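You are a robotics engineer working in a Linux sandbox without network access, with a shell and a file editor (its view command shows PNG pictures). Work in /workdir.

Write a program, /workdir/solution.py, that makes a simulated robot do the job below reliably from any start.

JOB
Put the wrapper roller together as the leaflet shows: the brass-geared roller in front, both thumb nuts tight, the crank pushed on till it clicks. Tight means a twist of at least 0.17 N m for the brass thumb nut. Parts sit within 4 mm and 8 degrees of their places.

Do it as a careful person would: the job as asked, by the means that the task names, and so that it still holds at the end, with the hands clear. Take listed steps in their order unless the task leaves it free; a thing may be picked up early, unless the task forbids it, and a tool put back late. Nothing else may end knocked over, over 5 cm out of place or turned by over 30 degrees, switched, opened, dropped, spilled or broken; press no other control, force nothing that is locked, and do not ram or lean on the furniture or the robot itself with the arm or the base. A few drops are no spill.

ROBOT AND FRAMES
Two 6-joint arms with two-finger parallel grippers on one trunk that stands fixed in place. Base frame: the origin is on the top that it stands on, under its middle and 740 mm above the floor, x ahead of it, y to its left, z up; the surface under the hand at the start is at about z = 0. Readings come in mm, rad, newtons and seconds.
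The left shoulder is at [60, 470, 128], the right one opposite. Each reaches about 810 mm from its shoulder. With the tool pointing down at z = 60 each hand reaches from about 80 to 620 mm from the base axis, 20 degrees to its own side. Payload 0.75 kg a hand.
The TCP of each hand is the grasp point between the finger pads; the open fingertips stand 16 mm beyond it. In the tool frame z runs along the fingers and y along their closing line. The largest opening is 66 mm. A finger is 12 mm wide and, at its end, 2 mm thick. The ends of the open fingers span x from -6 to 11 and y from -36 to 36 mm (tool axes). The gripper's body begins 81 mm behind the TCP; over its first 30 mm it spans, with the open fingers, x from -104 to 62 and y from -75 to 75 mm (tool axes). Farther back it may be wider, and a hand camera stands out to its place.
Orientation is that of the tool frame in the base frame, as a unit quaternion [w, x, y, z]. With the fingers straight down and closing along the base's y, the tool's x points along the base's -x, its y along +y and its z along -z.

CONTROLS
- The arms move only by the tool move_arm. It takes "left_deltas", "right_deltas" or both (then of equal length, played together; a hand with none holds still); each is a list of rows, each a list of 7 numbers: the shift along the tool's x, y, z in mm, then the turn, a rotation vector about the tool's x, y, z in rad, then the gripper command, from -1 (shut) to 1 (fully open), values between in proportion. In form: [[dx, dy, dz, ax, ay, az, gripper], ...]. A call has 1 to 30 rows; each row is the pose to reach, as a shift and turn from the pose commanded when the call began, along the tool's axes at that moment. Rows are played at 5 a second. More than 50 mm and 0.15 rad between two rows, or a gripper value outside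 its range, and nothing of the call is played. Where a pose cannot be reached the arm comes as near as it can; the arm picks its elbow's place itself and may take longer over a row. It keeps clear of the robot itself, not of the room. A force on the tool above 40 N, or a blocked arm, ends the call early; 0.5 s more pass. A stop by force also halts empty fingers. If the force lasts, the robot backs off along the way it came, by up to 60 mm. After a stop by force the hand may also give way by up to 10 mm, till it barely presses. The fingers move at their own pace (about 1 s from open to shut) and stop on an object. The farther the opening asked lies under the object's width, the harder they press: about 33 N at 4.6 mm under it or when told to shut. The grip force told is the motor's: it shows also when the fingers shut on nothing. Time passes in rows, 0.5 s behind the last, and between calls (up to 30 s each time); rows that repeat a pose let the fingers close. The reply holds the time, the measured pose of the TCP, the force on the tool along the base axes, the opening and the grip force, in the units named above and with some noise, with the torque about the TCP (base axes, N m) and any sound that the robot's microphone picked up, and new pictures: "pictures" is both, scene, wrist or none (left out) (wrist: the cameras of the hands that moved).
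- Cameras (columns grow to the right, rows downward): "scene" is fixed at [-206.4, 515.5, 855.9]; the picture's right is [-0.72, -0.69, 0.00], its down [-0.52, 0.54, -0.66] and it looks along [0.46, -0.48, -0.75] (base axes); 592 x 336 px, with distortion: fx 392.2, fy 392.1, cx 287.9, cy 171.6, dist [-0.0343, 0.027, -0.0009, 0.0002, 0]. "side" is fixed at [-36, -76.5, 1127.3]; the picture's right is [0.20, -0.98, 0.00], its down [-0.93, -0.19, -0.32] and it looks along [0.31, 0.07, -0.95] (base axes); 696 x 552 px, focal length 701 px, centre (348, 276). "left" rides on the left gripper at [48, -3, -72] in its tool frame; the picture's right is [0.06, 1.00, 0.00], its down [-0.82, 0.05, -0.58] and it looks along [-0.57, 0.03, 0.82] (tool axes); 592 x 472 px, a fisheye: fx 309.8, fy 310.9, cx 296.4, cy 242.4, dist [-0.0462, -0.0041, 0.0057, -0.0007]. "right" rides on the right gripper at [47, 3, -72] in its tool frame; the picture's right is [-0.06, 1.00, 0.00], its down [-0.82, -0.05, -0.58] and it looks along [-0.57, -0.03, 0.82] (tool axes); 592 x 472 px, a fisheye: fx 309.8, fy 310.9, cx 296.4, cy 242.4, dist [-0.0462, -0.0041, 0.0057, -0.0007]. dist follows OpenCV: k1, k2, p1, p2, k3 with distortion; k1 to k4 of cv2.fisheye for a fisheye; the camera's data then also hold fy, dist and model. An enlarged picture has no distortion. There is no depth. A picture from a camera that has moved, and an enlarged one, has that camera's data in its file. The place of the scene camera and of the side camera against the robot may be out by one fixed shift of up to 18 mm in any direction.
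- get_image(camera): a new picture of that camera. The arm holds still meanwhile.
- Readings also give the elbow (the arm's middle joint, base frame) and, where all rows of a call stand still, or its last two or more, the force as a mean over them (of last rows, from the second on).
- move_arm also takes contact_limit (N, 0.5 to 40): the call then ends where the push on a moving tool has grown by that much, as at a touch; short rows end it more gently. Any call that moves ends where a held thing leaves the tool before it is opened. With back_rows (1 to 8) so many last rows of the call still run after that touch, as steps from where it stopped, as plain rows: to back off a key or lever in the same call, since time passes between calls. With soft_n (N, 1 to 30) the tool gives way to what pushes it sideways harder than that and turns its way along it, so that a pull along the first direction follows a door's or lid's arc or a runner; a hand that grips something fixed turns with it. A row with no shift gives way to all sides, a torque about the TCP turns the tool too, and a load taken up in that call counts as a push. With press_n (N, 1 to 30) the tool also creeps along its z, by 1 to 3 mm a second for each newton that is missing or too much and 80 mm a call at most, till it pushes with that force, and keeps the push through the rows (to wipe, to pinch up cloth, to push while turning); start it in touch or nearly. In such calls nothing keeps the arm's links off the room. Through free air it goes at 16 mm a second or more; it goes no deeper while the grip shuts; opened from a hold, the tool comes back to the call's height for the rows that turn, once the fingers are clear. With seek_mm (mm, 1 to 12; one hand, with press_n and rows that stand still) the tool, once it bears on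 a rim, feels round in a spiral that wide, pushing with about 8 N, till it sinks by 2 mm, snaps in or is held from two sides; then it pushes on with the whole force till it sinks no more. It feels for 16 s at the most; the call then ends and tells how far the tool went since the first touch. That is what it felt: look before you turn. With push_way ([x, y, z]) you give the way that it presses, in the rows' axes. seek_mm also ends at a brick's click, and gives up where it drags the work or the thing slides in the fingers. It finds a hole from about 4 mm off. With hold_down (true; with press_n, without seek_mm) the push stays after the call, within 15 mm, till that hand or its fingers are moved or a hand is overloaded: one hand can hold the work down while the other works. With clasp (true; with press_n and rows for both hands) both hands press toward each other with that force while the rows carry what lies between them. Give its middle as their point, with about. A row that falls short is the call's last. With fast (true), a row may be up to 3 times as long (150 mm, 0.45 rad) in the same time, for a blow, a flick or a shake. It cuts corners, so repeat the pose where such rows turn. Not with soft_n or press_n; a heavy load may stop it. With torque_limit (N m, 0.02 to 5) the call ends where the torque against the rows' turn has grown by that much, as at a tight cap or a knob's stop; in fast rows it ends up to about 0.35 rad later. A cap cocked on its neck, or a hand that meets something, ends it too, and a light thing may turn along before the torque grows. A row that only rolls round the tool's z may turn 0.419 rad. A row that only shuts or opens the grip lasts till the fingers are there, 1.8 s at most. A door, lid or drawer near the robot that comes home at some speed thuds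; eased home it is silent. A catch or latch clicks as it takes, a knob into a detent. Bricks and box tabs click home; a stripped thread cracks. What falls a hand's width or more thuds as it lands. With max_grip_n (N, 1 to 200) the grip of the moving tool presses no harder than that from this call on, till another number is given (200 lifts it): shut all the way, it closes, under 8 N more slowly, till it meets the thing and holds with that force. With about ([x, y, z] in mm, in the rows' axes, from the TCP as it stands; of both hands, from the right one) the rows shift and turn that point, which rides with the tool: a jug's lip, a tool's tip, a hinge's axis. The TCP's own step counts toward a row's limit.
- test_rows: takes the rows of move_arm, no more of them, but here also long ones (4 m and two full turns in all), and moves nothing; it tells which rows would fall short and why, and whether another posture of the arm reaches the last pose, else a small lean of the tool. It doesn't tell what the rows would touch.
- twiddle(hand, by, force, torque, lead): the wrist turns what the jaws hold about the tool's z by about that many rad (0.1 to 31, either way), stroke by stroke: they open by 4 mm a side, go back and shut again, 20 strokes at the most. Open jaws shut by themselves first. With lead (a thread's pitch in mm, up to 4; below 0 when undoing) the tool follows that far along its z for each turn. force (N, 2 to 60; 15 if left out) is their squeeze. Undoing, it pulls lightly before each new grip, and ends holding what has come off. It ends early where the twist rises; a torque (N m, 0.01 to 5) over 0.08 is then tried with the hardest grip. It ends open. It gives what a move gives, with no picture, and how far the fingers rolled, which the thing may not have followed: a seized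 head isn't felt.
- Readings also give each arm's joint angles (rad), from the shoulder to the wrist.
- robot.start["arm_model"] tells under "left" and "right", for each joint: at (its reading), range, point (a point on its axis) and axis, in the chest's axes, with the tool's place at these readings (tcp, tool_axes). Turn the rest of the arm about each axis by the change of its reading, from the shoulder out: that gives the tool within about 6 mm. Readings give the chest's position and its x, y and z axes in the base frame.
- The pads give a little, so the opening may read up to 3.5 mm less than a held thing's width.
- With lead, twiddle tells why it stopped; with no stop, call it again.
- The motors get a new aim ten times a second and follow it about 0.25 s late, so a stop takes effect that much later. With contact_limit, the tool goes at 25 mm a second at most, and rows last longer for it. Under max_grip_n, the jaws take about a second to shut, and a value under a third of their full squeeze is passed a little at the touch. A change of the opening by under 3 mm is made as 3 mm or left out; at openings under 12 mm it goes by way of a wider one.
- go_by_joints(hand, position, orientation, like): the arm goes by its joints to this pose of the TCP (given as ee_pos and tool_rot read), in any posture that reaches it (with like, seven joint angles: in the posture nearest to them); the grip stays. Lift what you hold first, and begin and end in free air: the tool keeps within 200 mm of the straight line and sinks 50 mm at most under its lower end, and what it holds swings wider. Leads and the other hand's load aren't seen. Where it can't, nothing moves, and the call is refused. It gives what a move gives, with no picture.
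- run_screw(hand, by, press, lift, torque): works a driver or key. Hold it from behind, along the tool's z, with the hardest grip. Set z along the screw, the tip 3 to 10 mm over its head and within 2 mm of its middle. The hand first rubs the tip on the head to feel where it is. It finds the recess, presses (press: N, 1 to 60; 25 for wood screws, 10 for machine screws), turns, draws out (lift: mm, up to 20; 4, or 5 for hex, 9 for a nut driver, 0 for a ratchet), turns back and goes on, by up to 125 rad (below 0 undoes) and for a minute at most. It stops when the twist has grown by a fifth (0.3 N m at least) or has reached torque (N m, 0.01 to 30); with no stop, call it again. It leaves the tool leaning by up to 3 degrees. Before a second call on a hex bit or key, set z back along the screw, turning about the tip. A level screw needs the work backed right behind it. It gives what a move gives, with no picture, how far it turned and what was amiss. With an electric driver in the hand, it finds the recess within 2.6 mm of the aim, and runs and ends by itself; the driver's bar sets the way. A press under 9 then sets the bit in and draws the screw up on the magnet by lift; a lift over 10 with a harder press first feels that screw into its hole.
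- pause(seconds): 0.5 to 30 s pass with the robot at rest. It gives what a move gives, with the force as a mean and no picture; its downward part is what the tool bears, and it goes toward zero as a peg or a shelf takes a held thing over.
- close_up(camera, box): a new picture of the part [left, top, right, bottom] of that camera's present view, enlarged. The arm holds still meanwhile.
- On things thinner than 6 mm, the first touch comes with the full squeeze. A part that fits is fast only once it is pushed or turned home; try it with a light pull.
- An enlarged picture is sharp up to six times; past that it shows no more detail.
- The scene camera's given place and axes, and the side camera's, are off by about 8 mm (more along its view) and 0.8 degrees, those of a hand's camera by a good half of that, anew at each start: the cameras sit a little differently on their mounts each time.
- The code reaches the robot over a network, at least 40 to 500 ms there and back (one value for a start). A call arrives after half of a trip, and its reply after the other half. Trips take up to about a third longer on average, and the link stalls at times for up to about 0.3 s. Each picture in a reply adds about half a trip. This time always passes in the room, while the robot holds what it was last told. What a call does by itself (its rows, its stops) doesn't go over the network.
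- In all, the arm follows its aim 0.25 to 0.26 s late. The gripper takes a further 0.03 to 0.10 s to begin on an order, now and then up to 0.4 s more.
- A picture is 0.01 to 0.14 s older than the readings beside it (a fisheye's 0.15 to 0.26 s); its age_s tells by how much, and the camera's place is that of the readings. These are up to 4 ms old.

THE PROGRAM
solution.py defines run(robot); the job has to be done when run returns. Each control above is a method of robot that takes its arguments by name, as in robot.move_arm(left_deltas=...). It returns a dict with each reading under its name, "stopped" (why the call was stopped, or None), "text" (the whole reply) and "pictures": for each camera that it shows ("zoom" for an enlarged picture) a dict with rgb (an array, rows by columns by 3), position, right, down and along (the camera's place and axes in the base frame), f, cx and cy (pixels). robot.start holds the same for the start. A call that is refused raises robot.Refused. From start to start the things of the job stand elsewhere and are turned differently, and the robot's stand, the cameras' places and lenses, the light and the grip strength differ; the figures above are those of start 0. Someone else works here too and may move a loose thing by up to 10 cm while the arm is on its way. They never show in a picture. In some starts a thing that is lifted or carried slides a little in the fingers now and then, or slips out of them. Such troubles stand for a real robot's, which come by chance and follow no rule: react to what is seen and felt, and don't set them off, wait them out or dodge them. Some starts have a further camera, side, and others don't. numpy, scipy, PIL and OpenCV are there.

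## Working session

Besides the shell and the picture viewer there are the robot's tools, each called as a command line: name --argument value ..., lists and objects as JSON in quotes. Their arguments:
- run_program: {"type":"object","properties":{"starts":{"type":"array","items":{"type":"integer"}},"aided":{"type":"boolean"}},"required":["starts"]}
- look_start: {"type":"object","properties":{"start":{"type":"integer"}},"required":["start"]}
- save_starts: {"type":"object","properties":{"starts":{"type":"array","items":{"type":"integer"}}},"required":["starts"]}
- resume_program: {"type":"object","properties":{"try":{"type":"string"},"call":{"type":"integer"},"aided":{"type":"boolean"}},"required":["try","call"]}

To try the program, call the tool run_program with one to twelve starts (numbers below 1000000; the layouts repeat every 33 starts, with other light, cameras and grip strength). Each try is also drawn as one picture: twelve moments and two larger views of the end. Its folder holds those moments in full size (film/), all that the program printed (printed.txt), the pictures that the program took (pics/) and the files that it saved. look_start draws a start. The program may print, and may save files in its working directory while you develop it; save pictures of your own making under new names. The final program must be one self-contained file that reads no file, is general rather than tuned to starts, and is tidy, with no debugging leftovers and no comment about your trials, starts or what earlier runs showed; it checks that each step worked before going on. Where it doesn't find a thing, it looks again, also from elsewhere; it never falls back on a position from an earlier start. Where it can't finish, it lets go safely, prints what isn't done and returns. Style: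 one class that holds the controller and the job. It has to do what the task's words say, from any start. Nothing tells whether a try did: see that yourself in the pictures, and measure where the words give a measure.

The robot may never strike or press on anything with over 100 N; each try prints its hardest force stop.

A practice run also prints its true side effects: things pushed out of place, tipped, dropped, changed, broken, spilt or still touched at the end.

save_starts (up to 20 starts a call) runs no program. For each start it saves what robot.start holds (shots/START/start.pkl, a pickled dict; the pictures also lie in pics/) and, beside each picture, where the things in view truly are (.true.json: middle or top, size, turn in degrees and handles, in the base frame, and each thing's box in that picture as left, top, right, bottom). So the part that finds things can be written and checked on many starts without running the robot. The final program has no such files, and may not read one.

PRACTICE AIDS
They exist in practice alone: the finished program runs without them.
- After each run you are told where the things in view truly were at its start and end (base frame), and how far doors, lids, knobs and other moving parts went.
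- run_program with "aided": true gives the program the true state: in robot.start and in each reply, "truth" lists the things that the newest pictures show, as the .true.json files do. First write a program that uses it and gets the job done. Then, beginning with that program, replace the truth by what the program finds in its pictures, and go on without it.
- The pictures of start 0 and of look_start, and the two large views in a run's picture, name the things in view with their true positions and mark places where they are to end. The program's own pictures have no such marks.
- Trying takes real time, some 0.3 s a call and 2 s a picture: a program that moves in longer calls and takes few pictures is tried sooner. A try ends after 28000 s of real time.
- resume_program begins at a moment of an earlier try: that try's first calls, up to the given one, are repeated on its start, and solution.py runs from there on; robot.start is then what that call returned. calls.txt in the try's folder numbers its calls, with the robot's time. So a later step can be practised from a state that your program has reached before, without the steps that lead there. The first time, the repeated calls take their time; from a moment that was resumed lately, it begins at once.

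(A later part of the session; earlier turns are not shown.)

run_program --starts '[5,12]' --aided true

```text
start 5: the program ran to its end; ended at 352 s after 174 calls; force stops 0; side effects: none; picture: runs/020_start5/film.png
truly, at the start (base frame, mm): steel flour pan middle [274.0, 270.0, 18.0], turned -166.0 degrees; white wiper bar middle [515.0, -290.0, 23.0], turned -90.0 degrees; drive roller middle [490.0, 281.0, 25.0], turned 0.0 degrees; blue bearing block middle [280.0, 145.0, 23.0], turned 0.0 degrees; white wiper bar middle [470.0, -290.0, 23.0], turned -90.0 degrees; idler roller middle [420.0, 292.0, 25.0], turned 0.0 degrees; blue bearing block middle [225.0, 52.0, 19.0], turned 55.0 degrees; yellow hopper middle [204.0, -325.0, 26.0], turned -55.0 degrees; grey gear guard middle [375.0, -195.0, 58.0], turned -90.0 degrees; brass thumb nut middle [294.0, -44.0, 17.0], turned 3.0 degrees; brass thumb nut middle [275.0, -155.0, 17.0], turned -90.0 degrees; crank middle [400.0, -317.0, 19.0], turned 0.0 degrees; red roller frame middle [415.0, 14.0, 77.0], turned -90.0 degrees; green drying board middle [385.0, 0.0, 11.0], turned -90.0 degrees; wrapper roller leaflet middle [637.0, 0.0, 133.0], turned -90.0 degrees
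truly, at the end (base frame, mm): steel flour pan middle [274.0, 270.0, 18.0], turned -166.0 degrees; white wiper bar middle [515.0, -290.0, 23.0], turned -90.0 degrees; drive roller middle [490.0, 281.0, 25.0], turned 0.0 degrees; blue bearing block middle [280.0, 145.0, 23.0], turned 0.0 degrees; white wiper bar middle [470.0, -290.0, 23.0], turned -90.0 degrees; idler roller middle [420.0, 292.0, 25.0], turned 0.0 degrees; blue bearing block middle [225.0, 52.0, 19.0], turned 55.0 degrees; yellow hopper middle [204.0, -325.0, 26.0], turned -55.0 degrees; grey gear guard middle [375.0, -195.0, 58.0], turned -90.0 degrees; brass thumb nut middle [294.0, -44.0, 17.0], turned 3.0 degrees; brass thumb nut middle [275.0, -155.0, 17.0], turned -90.0 degrees; crank middle [400.0, -317.0, 19.0], turned 0.0 degrees; red roller frame middle [415.0, 14.0, 77.0], turned -90.0 degrees; green drying board middle [385.0, 0.0, 11.0], turned -90.0 degrees; wrapper roller leaflet middle [637.0, 0.0, 133.0], turned -90.0 degrees
calls 174 pics 47 real 332 cpu 17

start 12: the program ran to its end; ended at 352 s after 174 calls; force stops 0; side effects: none; picture: runs/020_start12/film.png
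truly, at the start (base frame, mm): steel flour pan middle [307.0, 354.0, 18.0], turned -176.0 degrees; white wiper bar middle [515.0, -290.0, 23.0], turned -90.0 degrees; drive roller middle [490.0, 281.0, 25.0], turned 0.0 degrees; blue bearing block middle [151.0, -46.0, 15.0], turned -75.0 degrees; white wiper bar middle [470.0, -290.0, 23.0], turned -90.0 degrees; idler roller middle [420.0, 292.0, 25.0], turned 0.0 degrees; blue bearing block middle [274.0, 184.0, 23.0], turned 175.0 degrees; yellow hopper middle [199.0, -313.0, 26.0], turned 47.0 degrees; grey gear guard middle [375.0, -195.0, 58.0], turned -90.0 degrees; brass thumb nut middle [275.0, -85.0, 17.0], turned -90.0 degrees; brass thumb nut middle [295.0, -172.0, 17.0], turned 2.0 degrees; crank middle [400.0, -317.0, 19.0], turned 0.0 degrees; red roller frame middle [415.0, 14.0, 77.0], turned -90.0 degrees; green drying board middle [385.0, 0.0, 11.0], turned -90.0 degrees; wrapper roller leaflet middle [644.0, 4.0, 133.0], turned -90.0 degrees
truly, at the end (base frame, mm): steel flour pan middle [307.0, 354.0, 18.0], turned -176.0 degrees; white wiper bar middle [515.0, -290.0, 23.0], turned -90.0 degrees; drive roller middle [490.0, 281.0, 25.0], turned 0.0 degrees; blue bearing block middle [151.0, -46.0, 15.0], turned -75.0 degrees; white wiper bar middle [470.0, -290.0, 23.0], turned -90.0 degrees; idler roller middle [420.0, 292.0, 25.0], turned 0.0 degrees; blue bearing block middle [274.0, 184.0, 23.0], turned 175.0 degrees; yellow hopper middle [199.0, -313.0, 26.0], turned 47.0 degrees; grey gear guard middle [375.0, -195.0, 58.0], turned -90.0 degrees; brass thumb nut middle [275.0, -85.0, 17.0], turned -90.0 degrees; brass thumb nut middle [295.0, -172.0, 17.0], turned 2.0 degrees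; crank middle [400.0, -317.0, 19.0], turned 0.0 degrees; red roller frame middle [415.0, 14.0, 77.0], turned -90.0 degrees; green drying board middle [385.0, 0.0, 11.0], turned -90.0 degrees; wrapper roller leaflet middle [644.0, 4.0, 133.0], turned -90.0 degrees
calls 174 pics 47 real 335 cpu 17
```

```bash
cd /workdir; grep -v "candidate\|frame " runs/020_start5/log.txt | cut -c1-130
```

```text
  32   42 mount left [-3.1 -4.7 -2.8 0.3 -0.2 -0.5] [0.96 0.92 0.96 0.81 0.96 0.92 0.95 0.92 0.54 0.48]
  35   44 mount right [1.4 1.2 10.0 0.0 0.0 0.0] [0.95 0.95 0.95 0.97 0.95 0.97 0.92 0.95 0.55 0.56]
  35   44   study l d [-2.9 5.8 -4.1 2.4 -0.2 0.6] f:0.95/151 b:0.69/154
  35   44   study r d [-0.5 0.6 -5.3 -2.7 -1.3 -1.1] f:0.96/153 b:0.65/146
  35   44   study l d [2.2 1.4 1.4 -0.1 0.2 0.3] f:0.74/85 b:0.67/181
  35   44   study r d [-2.9 -1.6 -0.8 -0.3 -0.1 -0.4] f:0.53/63 b:0.71/166
  35   44   study l d [-2.7 0.6 -1.1 -0.0 0.1 0.1] f:0.90/56 b:0.81/139
  35   44   study r d [-1.1 -0.2 -0.3 -0.0 0.1 -0.0] f:0.87/45 b:0.94/138
  35   44   study l d [-0.0 1.3 -2.3 -0.0 -0.0 0.0] f:0.96/110 b:0.72/120
  35   44   study r d [-0.0 -1.5 -0.4 0.0 0.0 0.0] f:0.88/107 b:0.62/141
  35   44   study l d [-0.0 -0.3 0.1 -0.0 0.0 -0.0] f:0.96/149 b:0.70/153
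  35   44   study r d [0.2 0.2 0.2 0.0 0.0 -0.0] f:0.96/153 b:0.65/145
  35   44   study l d [0.0 0.0 0.0 0.0 -0.0 0.0] f:0.75/86 b:0.67/180
  35   44   study r d [-0.3 -0.0 -0.0 -0.0 -0.0 -0.0] f:0.53/63 b:0.71/166
  35   44   study l d [-0.4 0.1 -0.1 0.0 0.1 0.0] f:0.90/56 b:0.81/139
  35   44   study r d [-0.2 -0.2 -0.0 -0.0 0.0 -0.0] f:0.88/45 b:0.94/138
  35   44   study l d [-0.1 -0.1 -0.1 0.0 -0.0 -0.0] f:0.96/110 b:0.72/120
  35   44   study r d [0.0 -0.0 0.1 -0.0 -0.0 0.0] f:0.88/107 b:0.62/140
  35   44 MARK bearings
  39   62 left [1.27 -0.19 2.40 -1.69 0.55 1.75] [5.2 -2.8 -3.3 1.1 0.7 0.3] 0.90 178
  43   70 left [0.83 0.29 1.42 0.18 0.91 2.37] [-3.0 -4.6 0.1 0.6 0.5 0.0] 0.95 165
  48   83 left [1.02 0.26 1.13 -0.28 1.30 -2.49] [3.5 -6.2 0.5 -0.2 0.4 0.1] 0.95 162
  53   95 left [1.20 0.44 1.00 -0.41 1.32 2.95] [-0.6 -4.6 -1.2 0.3 0.7 0.2] 0.91 153
  56  100 left [1.22 0.23 1.34 -0.28 1.21 1.28] [-0.7 1.1 -0.2 1.0 -0.0 0.1] 0.80 134
  59  105 left [0.87 0.48 0.84 -0.03 1.74 0.06] [0.8 3.0 0.9 0.2 -0.3 0.1] 0.97 128
  62  109 left [1.32 0.38 1.27 -0.67 1.37 -0.06] [1.5 -1.3 -0.1 -0.0 -0.1 0.0] 0.77 187
  67  122 left [0.56 -0.05 2.45 2.20 0.47 2.52] [6.6 -10.4 -4.4 0.7 0.7 -0.0] 0.85 161
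  72  138 left [1.25 0.38 1.38 -0.73 1.03 -1.36] [1.3 -3.5 0.0 -0.6 0.3 0.3] 0.94 209
  76  148 left [1.35 0.31 1.45 -0.87 1.10 2.67] [0.6 -0.6 -0.1 0.6 0.6 0.4] 0.85 183
  79  153 left [1.21 0.50 0.91 -0.48 1.58 0.93] [0.2 0.2 1.4 0.5 -0.5 0.2] 0.64 214
  82  157 left [0.82 0.57 0.73 0.31 1.53 1.62] [-5.6 -2.7 -2.1 0.6 0.5 -0.3] 0.97 164
  85  162 left [1.42 0.62 1.14 -0.93 1.38 2.76] [1.1 -0.9 -0.0 0.6 0.9 0.4] 0.94 209
  89  172 left [1.06 0.09 1.90 -0.87 0.43 -1.71] [-1.0 -3.0 -1.5 -0.1 0.2 0.6] 0.88 217
  93  183 left [0.92 0.39 1.04 0.19 1.27 2.07] [-3.7 -4.5 -1.6 0.5 0.4 -0.1] 0.95 155
  97  192 left [1.30 0.51 0.90 -0.66 1.49 -1.25] [3.6 -2.0 -0.2 -0.4 0.2 0.1] 0.90 174
 100  196 left [1.04 0.26 1.33 -0.26 1.23 -0.64] [3.7 0.0 0.3 -0.1 0.0 0.0] 0.94 168
 103  202 left [0.62 0.09 1.63 0.74 1.01 0.54] [-4.2 3.2 -3.1 0.4 -0.2 -0.2] 0.96 147
 108  215 right [1.43 0.26 1.99 -1.64 0.93 -2.34] [5.4 -1.3 0.5 -0.3 0.4 -1.0] 0.95 176
 112  225 right [0.98 0.19 1.66 0.01 0.77 0.16] [1.0 -0.2 3.0 -0.1 -0.1 -0.8] 0.68 223
 115  231 right [1.56 0.27 1.98 -1.62 1.15 0.07] [-3.3 1.1 -0.3 -0.3 -0.6 -0.7] 0.93 188
 118  237 right [0.91 -0.11 1.86 -0.05 0.57 -2.23] [3.0 3.2 1.9 -0.8 0.2 -0.8] 0.96 148
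 121  241 right [1.37 0.49 1.10 -0.88 1.41 -1.29] [0.8 0.3 1.3 0.1 0.4 -0.5] 0.94 153
 124  246 right [1.15 0.04 2.17 -2.21 0.49 -0.95] [-2.3 -1.3 0.8 -0.1 -0.0 -0.9] 0.93 138
 128  255 right [1.21 0.42 1.28 -0.56 1.13 1.60] [1.4 3.6 3.0 -0.7 -0.7 -0.7] 0.66 199
 132  263 right [0.97 0.32 1.16 -0.28 1.34 -1.31] [3.9 -1.8 2.4 -0.7 0.3 -0.3] 0.96 140
 136  270 right [1.08 0.68 0.76 -0.21 1.64 1.24] [-1.5 4.8 3.0 -0.0 -0.8 -0.2] 0.62 172
 139  276 right [1.18 0.09 1.76 -0.86 0.92 -0.30] [-0.5 1.6 1.8 -0.0 -0.0 -0.9] 0.93 183
 143  284 right [1.36 0.35 1.81 -1.30 0.79 2.52] [5.3 3.0 1.6 -0.9 0.3 -1.0] 0.67 215
 146  290 right [0.92 0.28 1.16 0.14 1.40 0.75] [-2.5 -0.0 2.3 -0.2 -0.6 -0.5] 0.95 130
 149  294 right [1.43 0.46 1.58 -1.03 1.03 1.63] [2.3 5.1 1.5 -1.0 -0.3 -0.9] 0.92 192
 153  304 right [0.98 0.16 1.61 -0.25 0.84 -2.37] [2.9 2.8 3.4 -0.8 0.5 -0.8] 0.96 223
 157  315 right [0.55 0.02 1.85 0.79 0.84 1.45] [-2.9 3.6 0.8 -0.5 -0.9 -0.5] 0.95 144
 160  319 right [1.01 0.74 0.56 -0.13 1.65 1.95] [0.2 4.7 3.6 -0.9 -0.8 -0.2] 0.94 178
 164  328 right [1.31 0.01 2.11 -1.57 0.76 -0.35] [-2.9 1.2 1.0 -0.1 -0.0 -1.3] 0.73 150
 168  337 right [1.36 0.28 1.59 -0.94 0.92 2.78] [3.9 2.3 1.8 -0.9 0.1 -1.0] 0.93 196
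```

```bash
cd /workdir; wc -l src/*.py tools/*.py; ls runs | tail -30
```

```text
  189 src/a_geometry.py
  179 src/b_parts.py
  208 src/c_vision.py
  136 src/c_wsearch.py
  103 src/d_arm.py
  382 src/e_control.py
  101 src/f_plan.py
  156 src/g_handle.py
   80 tools/dev.py
   56 tools/harness.py
   21 tools/lib.py
   13 tools/mont.py
   17 tools/offline.py
   35 tools/params.py
   53 tools/parts_param.py
   34 tools/plantest.py
   46 tools/shapefit.py
   17 tools/show.py
    9 tools/truth.py
 1835 total
002_start1
005_start0
006_start1
007_start1
008_start23
009_start10
009_start2
009_start4
010_start4
011_start4
012_start0
012_start25
012_start5
012_start9
013_start0
014_start0
015_start0
016_start5
017_start5
018_start5
019_start5
020_start12
020_start5
```

```bash
cd /workdir; cat src/a_geometry.py src/b_parts.py
```

```text
import functools
import itertools
from types import SimpleNamespace

import cv2
import numpy as np
from scipy.linalg import block_diag
from scipy.spatial import ConvexHull
from scipy.spatial.transform import Rotation

# ---------------------------------------------------------------- poses (4 x 4, mm and rad)

X, Y, Z = np.eye(3)
DEG = np.pi / 180


def unit(v):
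    v = np.asarray(v, float)
    return v / (np.linalg.norm(v, axis=-1, keepdims=True) + 1e-12)


def turn(vector):
    return cv2.Rodrigues(np.asarray(vector, float))[0]


def turn_of(matrix):
    return Rotation.from_matrix(matrix).as_rotvec()


def pose(place=(0, 0, 0), axes=np.eye(3)):
    m = np.eye(4)
    m[:3, :3], m[:3, 3] = axes, place
    return m


def inverse(m):
    return pose(-m[:3, :3].T @ m[:3, 3], m[:3, :3].T)


def apply(m, points):
    return np.asarray(points, float) @ m[:3, :3].T + m[:3, 3]


def moved(m, shift):
    return pose(m[:3, 3] + shift, m[:3, :3])


def step(twist):
    return pose(twist[:3], turn(twist[3:]))


def twist_of(m):
    return np.r_[m[:3, 3], turn_of(m[:3, :3])]


def adjoint(m):
    axes = m[:3, :3]
    return np.block([[axes, np.cross(m[:3, 3], axes.T).T], [np.zeros((3, 3)), axes]])


def spread(mm, degrees):
    """Covariance of a pose from its standard deviations along and about its own axes."""
    return np.diag(np.r_[np.ones(3) * mm, np.ones(3) * degrees * DEG] ** 2)


# ---------------------------------------------------------------- shapes: unions of convex solids

def box(xs, ys, zs):
    return np.array(list(itertools.product(xs, ys, zs)), float)


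def prism(profile, ys):
    """A convex (x, z) profile drawn out along y."""
    return np.array([(x, y, z) for x, z in profile for y in ys], float)


def ring(axis, at, radius, centre=(0, 0, 0), sides=32):
    angle = np.arange(sides) * 2 * np.pi / sides
    points = np.c_[np.full(sides, at), radius * np.cos(angle), radius * np.sin(angle)]
    return np.roll(points, axis, axis=1) + centre


def barrel(axis, profile, centre=(0, 0, 0), sides=32):
    """A convex solid of revolution from (place along the axis, radius) pairs."""
    return np.vstack([ring(axis, at, radius, centre, sides) for at, radius in profile])


def rounded(x, y, radius, z):
    """Corners of a level rectangle with rounded corners."""
    angle = np.concatenate([np.linspace(k, k + 1, 5) for k in range(4)]) * np.pi / 2
    centres = np.repeat([(1, 1), (-1, 1), (-1, -1), (1, -1)], 5, axis=0) * (x - radius, y - radius)
    return np.c_[centres + radius * np.c_[np.cos(angle), np.sin(angle)], np.full(20, z)]


def depth_in(form, points):
    """How deep each point lies in the shape; below zero outside."""
    heights = points @ form.planes[:, :3].T + form.planes[:, 3]
    return -np.maximum.reduceat(heights, form.starts, axis=1).min(axis=1)


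def shape(solids, marks=(), colour=None, pitch=1.5):
    """Planes for hiding and collision, and points along the visible edges for fitting.

    marks are (closed loop, face normal) pairs for the rims of holes."""
    planes, edges, corners = [], [], []
    for points in solids:
        hull, first = ConvexHull(points), sum(map(len, corners))
        normals = hull.equations[:, :3]
        planes.append(np.unique(hull.equations.round(5), axis=0))
        corners.append(points)
        for face, k in np.ndindex(hull.neighbors.shape):
            other = hull.neighbors[face, k]
            if other > face and normals[face] @ normals[other] < 0.9999:
                edges.append((*(np.delete(hull.simplices[face], k) + first), normals[face], normals[other]))
    solid_corners = np.vstack(corners)
    for loop, normal in marks:
        first = sum(map(len, corners))
        corners.append(loop)
        edges += [(first + k, first + (k + 1) % len(loop), normal, normal) for k in range(len(loop))]
    form = SimpleNamespace(planes=np.vstack(planes), starts=np.cumsum([0] + [len(p) for p in planes[:-1]]),
                           corners=solid_corners, low=solid_corners.min(axis=0), high=solid_corners.max(axis=0),
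                           solids=solids, colour=colour, vertices=np.vstack(corners))
    tail, head, one, two = (np.array(column) for column in zip(*edges))
    span = form.vertices[head] - form.vertices[tail]
    length = np.linalg.norm(span, axis=1)
    count = np.maximum(1, np.round(length / pitch)).astype(int)
    edge = np.repeat(np.arange(len(count)), count)
    share = np.concatenate([(np.arange(n) + 0.5) / n for n in count])
    points = form.vertices[tail[edge]] + span[edge] * share[:, None]
    one, two = one[edge].astype(float), two[edge].astype(float)
    cosine = np.sum(one * two, axis=1, keepdims=True)
    into_one, into_two = unit(one * cosine - two), unit(two * cosine - one)
    hidden_one = depth_in(form, points + 0.3 * into_one + 0.05 * one) > 0
    hidden_two = depth_in(form, points + 0.3 * into_two + 0.05 * two) > 0
    bare = np.where(hidden_one[:, None], two, one)
    beyond = points - 0.3 * np.where(hidden_one[:, None], into_two, into_one)
    joint = hidden_one | hidden_two
    crease = depth_in(form, beyond + 0.1 * bare) > 0
    keep = ~joint | (crease & ~(hidden_one & hidden_two))
    form.smooth = ((cosine[:, 0] > 0.93) & (cosine[:, 0] < 0.99999))[keep]
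    form.one = np.where(joint[:, None], bare, one)[keep]
    form.two = np.where(joint[:, None], bare, two)[keep]
    form.points, form.along, form.length = points[keep], unit(span)[edge][keep], (length / count)[edge][keep]
    form.rank = np.arange(keep.sum()) * 0.618034 % 1
    form.probes = np.vstack([solid_corners, form.points[form.rank * 4 < form.length]])
    form.centre, form.radius = (form.low + form.high) / 2, np.linalg.norm(form.high - form.low) / 2
    form.link = (tail[edge][keep], head[edge][keep], share[keep])  # DEV
    return form


def first_hit(form, origin, rays):
    """Distance along each unit ray to where it enters the shape; infinite for a miss."""
    with np.errstate(divide='ignore', invalid='ignore'):
        a, b = (form.low - origin) / rays, (form.high - origin) / rays
        near = np.minimum(a, b).max(axis=1) < np.maximum(a, b).min(axis=1)
        slope = (rays[near] @ form.planes[:, :3].T).astype(np.float32)
        reach = (-(form.planes[:, :3] @ origin + form.planes[:, 3] + 0.04)).astype(np.float32) / slope
    enter = np.maximum.reduceat(np.where(slope < 0, reach, -np.inf), form.starts, axis=1)
    leave = np.minimum.reduceat(np.where(slope >= 0, reach, np.inf), form.starts, axis=1)
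    distance = np.full(len(rays), np.inf)
    distance[near] = np.where((enter < leave) & (enter > 0), enter, np.inf).min(axis=1, initial=np.inf)
    return distance



def clearance(bodies, others, enough=20.0):
    """The least gap between two lists of (shape, pose) pairs, counted up to enough; below zero where they overlap."""
    least = enough
    if not others:
        return least
    places = np.array([there for _, there in others])
    lows, highs = np.array([other.low for other, _ in others]), np.array([other.high for other, _ in others])
    for form, place in bodies:
        centres = np.einsum('ni,nij->nj', apply(place, form.centre) - places[:, :3, 3], places[:, :3, :3])
        gaps = np.linalg.norm(centres - np.clip(centres, lows, highs), axis=1) - form.radius
        for k in np.flatnonzero(gaps < least):
            other, seen = others[k][0], inverse(places[k]) @ place
            for source, solid, shift in ((form, other, seen), (other, form, inverse(seen))):
                points = apply(shift, source.probes)
                points = points[np.all((points > solid.low - least) & (points < solid.high + least), axis=1)]
                if len(points):
                    least = min(least, -depth_in(solid, points).max())
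            if least < 0:
                return least
    return least


def lowest(form, place):
    return apply(place, form.corners)[:, 2].min()


# ---------------------------------------------------------------- the frame, the board and the hand (mm)

BOARD_TOP, FRAME_FLOOR, CHEEK_TOP, STUD_TOP = 8.0, 18.0, 121.0, 146.0
STUD_Y, ROLLER_X, ROLLER_Z, BAR_X = 90.0, 15.6, 96.0, 38.1
FINGER_TIP, PAD_X, WIDEST = 16.0, 3.0, 66.0
BOTH = (1, -1)


def frame_solids():
    solids = [box((-65, 65), (-110, 138), (BOARD_TOP, FRAME_FLOOR)), box((-49, 49), (129, 134.3), (FRAME_FLOOR, 33.7))]
    for s in BOTH:
        ys = (s * 78.1, s * 102.1)
        solids.append(prism([(-60, FRAME_FLOOR), (60, FRAME_FLOOR), (52.1, 88), (-52.1, 88)], ys))
        for a, b in ((-52.1, -42.7), (-33.5, -21.1), (-10.2, 10.2), (21.1, 33.5), (42.7, 52.1)):
            solids.append(prism([(a, 88), (b, 88), (b, CHEEK_TOP - 3.3), (b - 1.8, CHEEK_TOP), (a + 1.8, CHEEK_TOP),
                                 (a, CHEEK_TOP - 3.3)], ys))
        solids += [box((t * 10.2, t * 21.1), ys, (88, 91)) for t in BOTH]
        solids.append(box((s * 52, s * 56.5), (-50, 50), (FRAME_FLOOR, 22.5)))
        solids.append(box((s * 43.2, s * 47.8), (102.1, 130), (FRAME_FLOOR, 30.3)))
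    return solids


def holder_solids():
    """The pairs of low posts on the board that keep bars and rollers."""
    rows = [(x, -290, 70, 5, 22) for x in (55, 100)] + [(x, 285, 50, 16, 18) for x in (5, 75)]
    return [box((x + s * near, x + s * (near + 6)), (y + t * apart - 6, y + t * apart + 6), (BOARD_TOP, top))
            for x, y, apart, near, top in rows for s in BOTH for t in BOTH]


def finger_solids(side):
    """The tapering end of a finger, then the rest of it."""
    neck = box((-19.1, 18.85), (4.15, 24), (-36,))
    solids = [np.vstack([box((-1.3, 8.7), (-0.6, 0.6), (FINGER_TIP,)), neck]),
              barrel(1, [(4.5, 13), (27, 13)], (16, 0, -47), 12),
              np.vstack([neck, box((-28, 20), (6, 28), (-60,)), box((-20, 20), (7, 28), (-76,))])]
    return [solid * (1, side, 1) for solid in solids]


def finger_place(side, gap):
    return pose((0, side * (gap / 2 - 0.5), 0))


FRAME = shape(frame_solids(), colour='red')
STUDS = shape([barrel(2, [(CHEEK_TOP, 3), (STUD_TOP, 3)], (0, s * STUD_Y, 0), 20) for s in BOTH])
BOARD = shape([box((-185, 125), (-420, 420), (0, BOARD_TOP))], colour='green', pitch=3)
HOLDERS = shape(holder_solids(), pitch=4)
LEAFLET = shape([prism([(123, 0), (330, 0), (240, 270), (205, 270)], (-230, 290))], pitch=15)
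FINGER_ENDS = {side: shape(finger_solids(side)[:1], colour='dark', pitch=0.7) for side in BOTH}
FINGER_ROOTS = {side: shape(finger_solids(side)[1:], pitch=4) for side in BOTH}
RAIL = shape([box((-20, 20), (-75, 75), (-104, -75))], pitch=8)
PALM = shape([*RAIL.solids, box((40, 64), (-25, 25), (-95, -70)),
              box((0, 62), (-25, 25), (-115, -85)), box((-108, 0), (-22, 22), (-146, -102)),
              box((-35, 35), (-35, 35), (-225, -100))], pitch=8)


def hand_bodies(tool, gap):
    fingers = [(forms[side], tool @ finger_place(side, gap)) for forms in (FINGER_ENDS, FINGER_ROOTS) for side in BOTH]
    return fingers + [(PALM, tool)]


# ---------------------------------------------------------------- the parts, each in the axes it has when assembled

HALF_TURNS = [pose(axes=turn(axis * np.pi)) for axis in (0 * Z, Z, X, Y)]


def grasps(point, closing, toward, depth, width, leans, cost=0.0):
    """Tool poses on a part: the fingertips go depth beyond point, leaning by so many degrees about the closing line."""
    found = []
    for lean, side in itertools.product(leans, BOTH):
        z, y = turn(unit(closing) * lean * DEG) @ unit(toward), side * unit(closing)
        x = np.cross(y, z)
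        tip = point + unit(toward) * (depth - 5 * abs(np.sin(lean * DEG)))
        found.append(SimpleNamespace(tool=pose(tip - FINGER_TIP * z - PAD_X * x, np.c_[x, y, z]), width=width,
                                     cost=cost + abs(lean) / 40))
    return found


def fan(most, stride=15):
    return np.arange(-most, most + 1, stride)


def turns_about(axis, degrees):
    return [pose(axes=turn(axis * angle * DEG)) for angle in degrees]


def kind(name, form, holds, seats, alike, tumbles, route, slack, drop=0, turns=None, spin=None, tints=None):
    """A sort of part.

    alike are the turns that leave it as it was, spin is the axis of a round one, tumbles are the turns by which it may
    come to rest, and tints are the colours of its solids. It comes to a seat by way of the offsets in route, within
    slack mm of them, and may be let go up to drop mm short of it, turned by one of turns."""
    holds = [SimpleNamespace(tool=flip @ hold.tool, width=hold.width, cost=hold.cost) for hold in holds for flip in alike]
    rests = [pose(axes=turn(np.asarray(tumble) * DEG)) for tumble in tumbles]
    rests = [moved(rest, -Z * lowest(form, rest)) for rest in rests]
    return SimpleNamespace(name=name, form=form, bulk=shape([form.corners], pitch=3), holds=holds, alike=alike, rests=rests,
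                           seats=[pose(seat) for seat in seats], route=np.array(route, float), drop=drop, spin=spin,
                           turns=turns or alike, slack=slack, tints=tints or [form.colour] * len(form.solids))


def pan_kind():
    form = shape([np.vstack([rounded(49.5, 75.5, 7, 19.3), rounded(48.5, 74.5, 7, 0)])])
    holds = [hold for y in (0, 15, -15, 30, -30) for hold in grasps((49, y, 20), X, -Z, 15, 2, fan(30, 10), abs(y) / 30)]
    return kind('pan', form, holds, [(0, 0, FRAME_FLOOR)], HALF_TURNS[:2], [0 * X], [112 * Z, 12 * Z], 1.3, tints=['pale'])


def bar_kind():
    form = shape([box((-4, 4), (-102, 102), (-15, 15))], colour='pale')
    holds = [hold for y in (0, 20, -20, 40, -40) for hold in grasps((0, y, 15), X, -Z, 19, 8, fan(45), abs(y) / 60)]
    holds += [hold for y in (0, 25, -25, 55, -55, 90, -90) for hold in grasps((4, y, 0), Z, -X, 6.5, 30, fan(30), 1 + abs(y) / 40)]
    return kind('bar', form, holds, [(BAR_X, -1.2, 103), (-BAR_X, -1.2, 103)], HALF_TURNS, [0 * X, 90 * Y], [40 * Z], 1.0)


def roller_kind(name, end, x, gear_colour):
    form = shape([barrel(1, [(-75.5, 14), (-74.5, 15), (74.5, 15), (75.5, 14)]), barrel(1, [(end, 5), (-75.5, 5)], sides=24),
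                  barrel(1, [(75.5, 5), (106, 5)], sides=24), barrel(1, [(106, 16), (115, 16)])])
    holds = [hold for y in (5, 20, -10) for hold in grasps((0, y, 0), X, -Z, 5.5, 30, fan(40, 10), abs(y - 5) / 30)]
    return kind(name, form, holds, [(x, 0, ROLLER_Z)], HALF_TURNS[:1], [0 * X], [40 * Z], 1.2, drop=27,
                turns=turns_about(Y, fan(30)), spin=Y, tints=['pale', None, None, gear_colour])


def block_kind():
    legs = [prism([(s * 10.9, 19.2), (s * 20.5, 19.2), (s * 20.5, 1.5), (s * 18.5, 0), (s * 12.9, 0), (s * 10.9, 1.5)],
                  (-10, 10)) for s in BOTH]
    form = shape([box((-46, 46), (-10, 10), (19.2, 29))] + legs, [(ring(2, 29, 3.7, sides=16), Z)], 'blue')
    holds = [hold for x in (0, 15, -15) for hold in grasps((x, 0, 29), Y, -Z, 9, 20, fan(30), abs(x) / 60)]
    holds += [hold for x in (34, -34) for hold in grasps((x, 10, 24.1), Z, -Y, 13, 10, fan(45), 1)]
    return kind('block', form, holds, [(0, s * STUD_Y, CHEEK_TOP - 19.2) for s in BOTH], HALF_TURNS[:2],
                [0 * X, 90 * X, 180 * X], [31 * Z], 0.7, drop=12)


def nut_kind():
    form = shape([barrel(2, [(5, 11.6), (18, 11.6)]), barrel(2, [(0, 7.6), (5, 7.6)])],
                 [(ring(2, 18, 3.1, sides=16), Z)], pitch=1)
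    holds = [SimpleNamespace(tool=pose(11 * Z, turn(X * np.pi) @ turn(Y * lean * DEG)) @ pose(-9 * Z), width=23, cost=abs(lean) / 5)
             for lean in (0, 3, -3, 6, -6)]
    return kind('nut', form, holds, [(0, s * STUD_Y, CHEEK_TOP + 9.8) for s in BOTH],
                turns_about(Z, range(0, 360, 30)), [0 * X, 90 * X, 180 * X], [20 * Z], 0.6, drop=15, spin=Z,
                tints=['yellow', 'yellow'])


def guard_kind():
    form = shape([box((-42, 42), (10, 12), (0, 100)), box((-40, 40), (-12, 10), (98, 100))]
                 + [box((s * 40, s * 42), (-12, 10), (0, 100)) for s in BOTH], colour='pale')
    holds = [hold for x in (38, -38) for hold in grasps((x, 0, 100), Y, -Z, 10, 24, fan(45))]
    holds += [hold for s in BOTH for hold in grasps((s * 41, -12, 50), X, Y, 16, 2, fan(60), 2)]
    return kind('guard', form, holds, [(0, 115.5, FRAME_FLOOR)], HALF_TURNS[:1], [0 * X, -90 * X, 90 * X],
                [(0, 18, 40), (0, 0.3, 23)], 0.9, drop=12, turns=turns_about(X, [-3.5]))


def hopper_kind():
    solids = []
    for s in BOTH:
        solids += [box((-47, 47), (s * 73.3, s * 76.5), (8.6, 44)), box((s * 44, s * 47), (-73, 73), (0, 10)),
                   prism([(s * 14.3, 8.6), (s * 17.8, 8.6), (s * 47, 42.4), (s * 43.2, 42.4)], (-73.3, 73.3))]
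    slope = unit((29, 0, 33.8))
    holds = [hold for y in (0, 20, -20)
             for hold in grasps((45.1, y, 42.4), np.cross(slope, Y), -slope, 20, 3, fan(45), abs(y) / 40)]
    return kind('hopper', shape(solids, colour='yellow'), holds, [(0, 0, 109.4)], HALF_TURNS[:2], [0 * X, 180 * Y],
                [48 * Z, 18 * Z], 1.2)


def crank_kind():
    form = shape([barrel(1, [(-27, 11), (0, 11)]), box((-6.5, 6.5), (-26.7, -22.5), (-61.5, -8)),
                  barrel(1, [(-85, 9), (-84, 10), (-27.7, 10), (-26.7, 9)], (0, 0, -57))])
    holds = [hold for s in BOTH for hold in grasps((0, -13, 0), Z, s * X, 7, 22, fan(45))]
    return kind('crank', form, holds, [(-ROLLER_X, -104, ROLLER_Z)], HALF_TURNS[:1], [-90 * Y, 90 * Y], [-26 * Y], 0.7,
                turns=turns_about(Y, fan(90)), tints=['pale', None, 'dark'])


PAN, BAR, BLOCK, NUT, GUARD, HOPPER, CRANK = (make() for make in (pan_kind, bar_kind, block_kind, nut_kind, guard_kind,
                                                                  hopper_kind, crank_kind))
IDLER, DRIVE = roller_kind('idler', -101.5, ROLLER_X, 'dark'), roller_kind('drive roller', -123.5, -ROLLER_X, 'yellow')
STAND = kind('frame', FRAME, [], [], HALF_TURNS[:1], [0 * X], [], 0)
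LEAFLET_ORDER = (PAN, BAR, IDLER, DRIVE, BLOCK, NUT, GUARD, HOPPER, CRANK)
SEARCH_ORDER = (HOPPER, BLOCK, DRIVE, IDLER, NUT, CRANK, PAN, GUARD, BAR)
```

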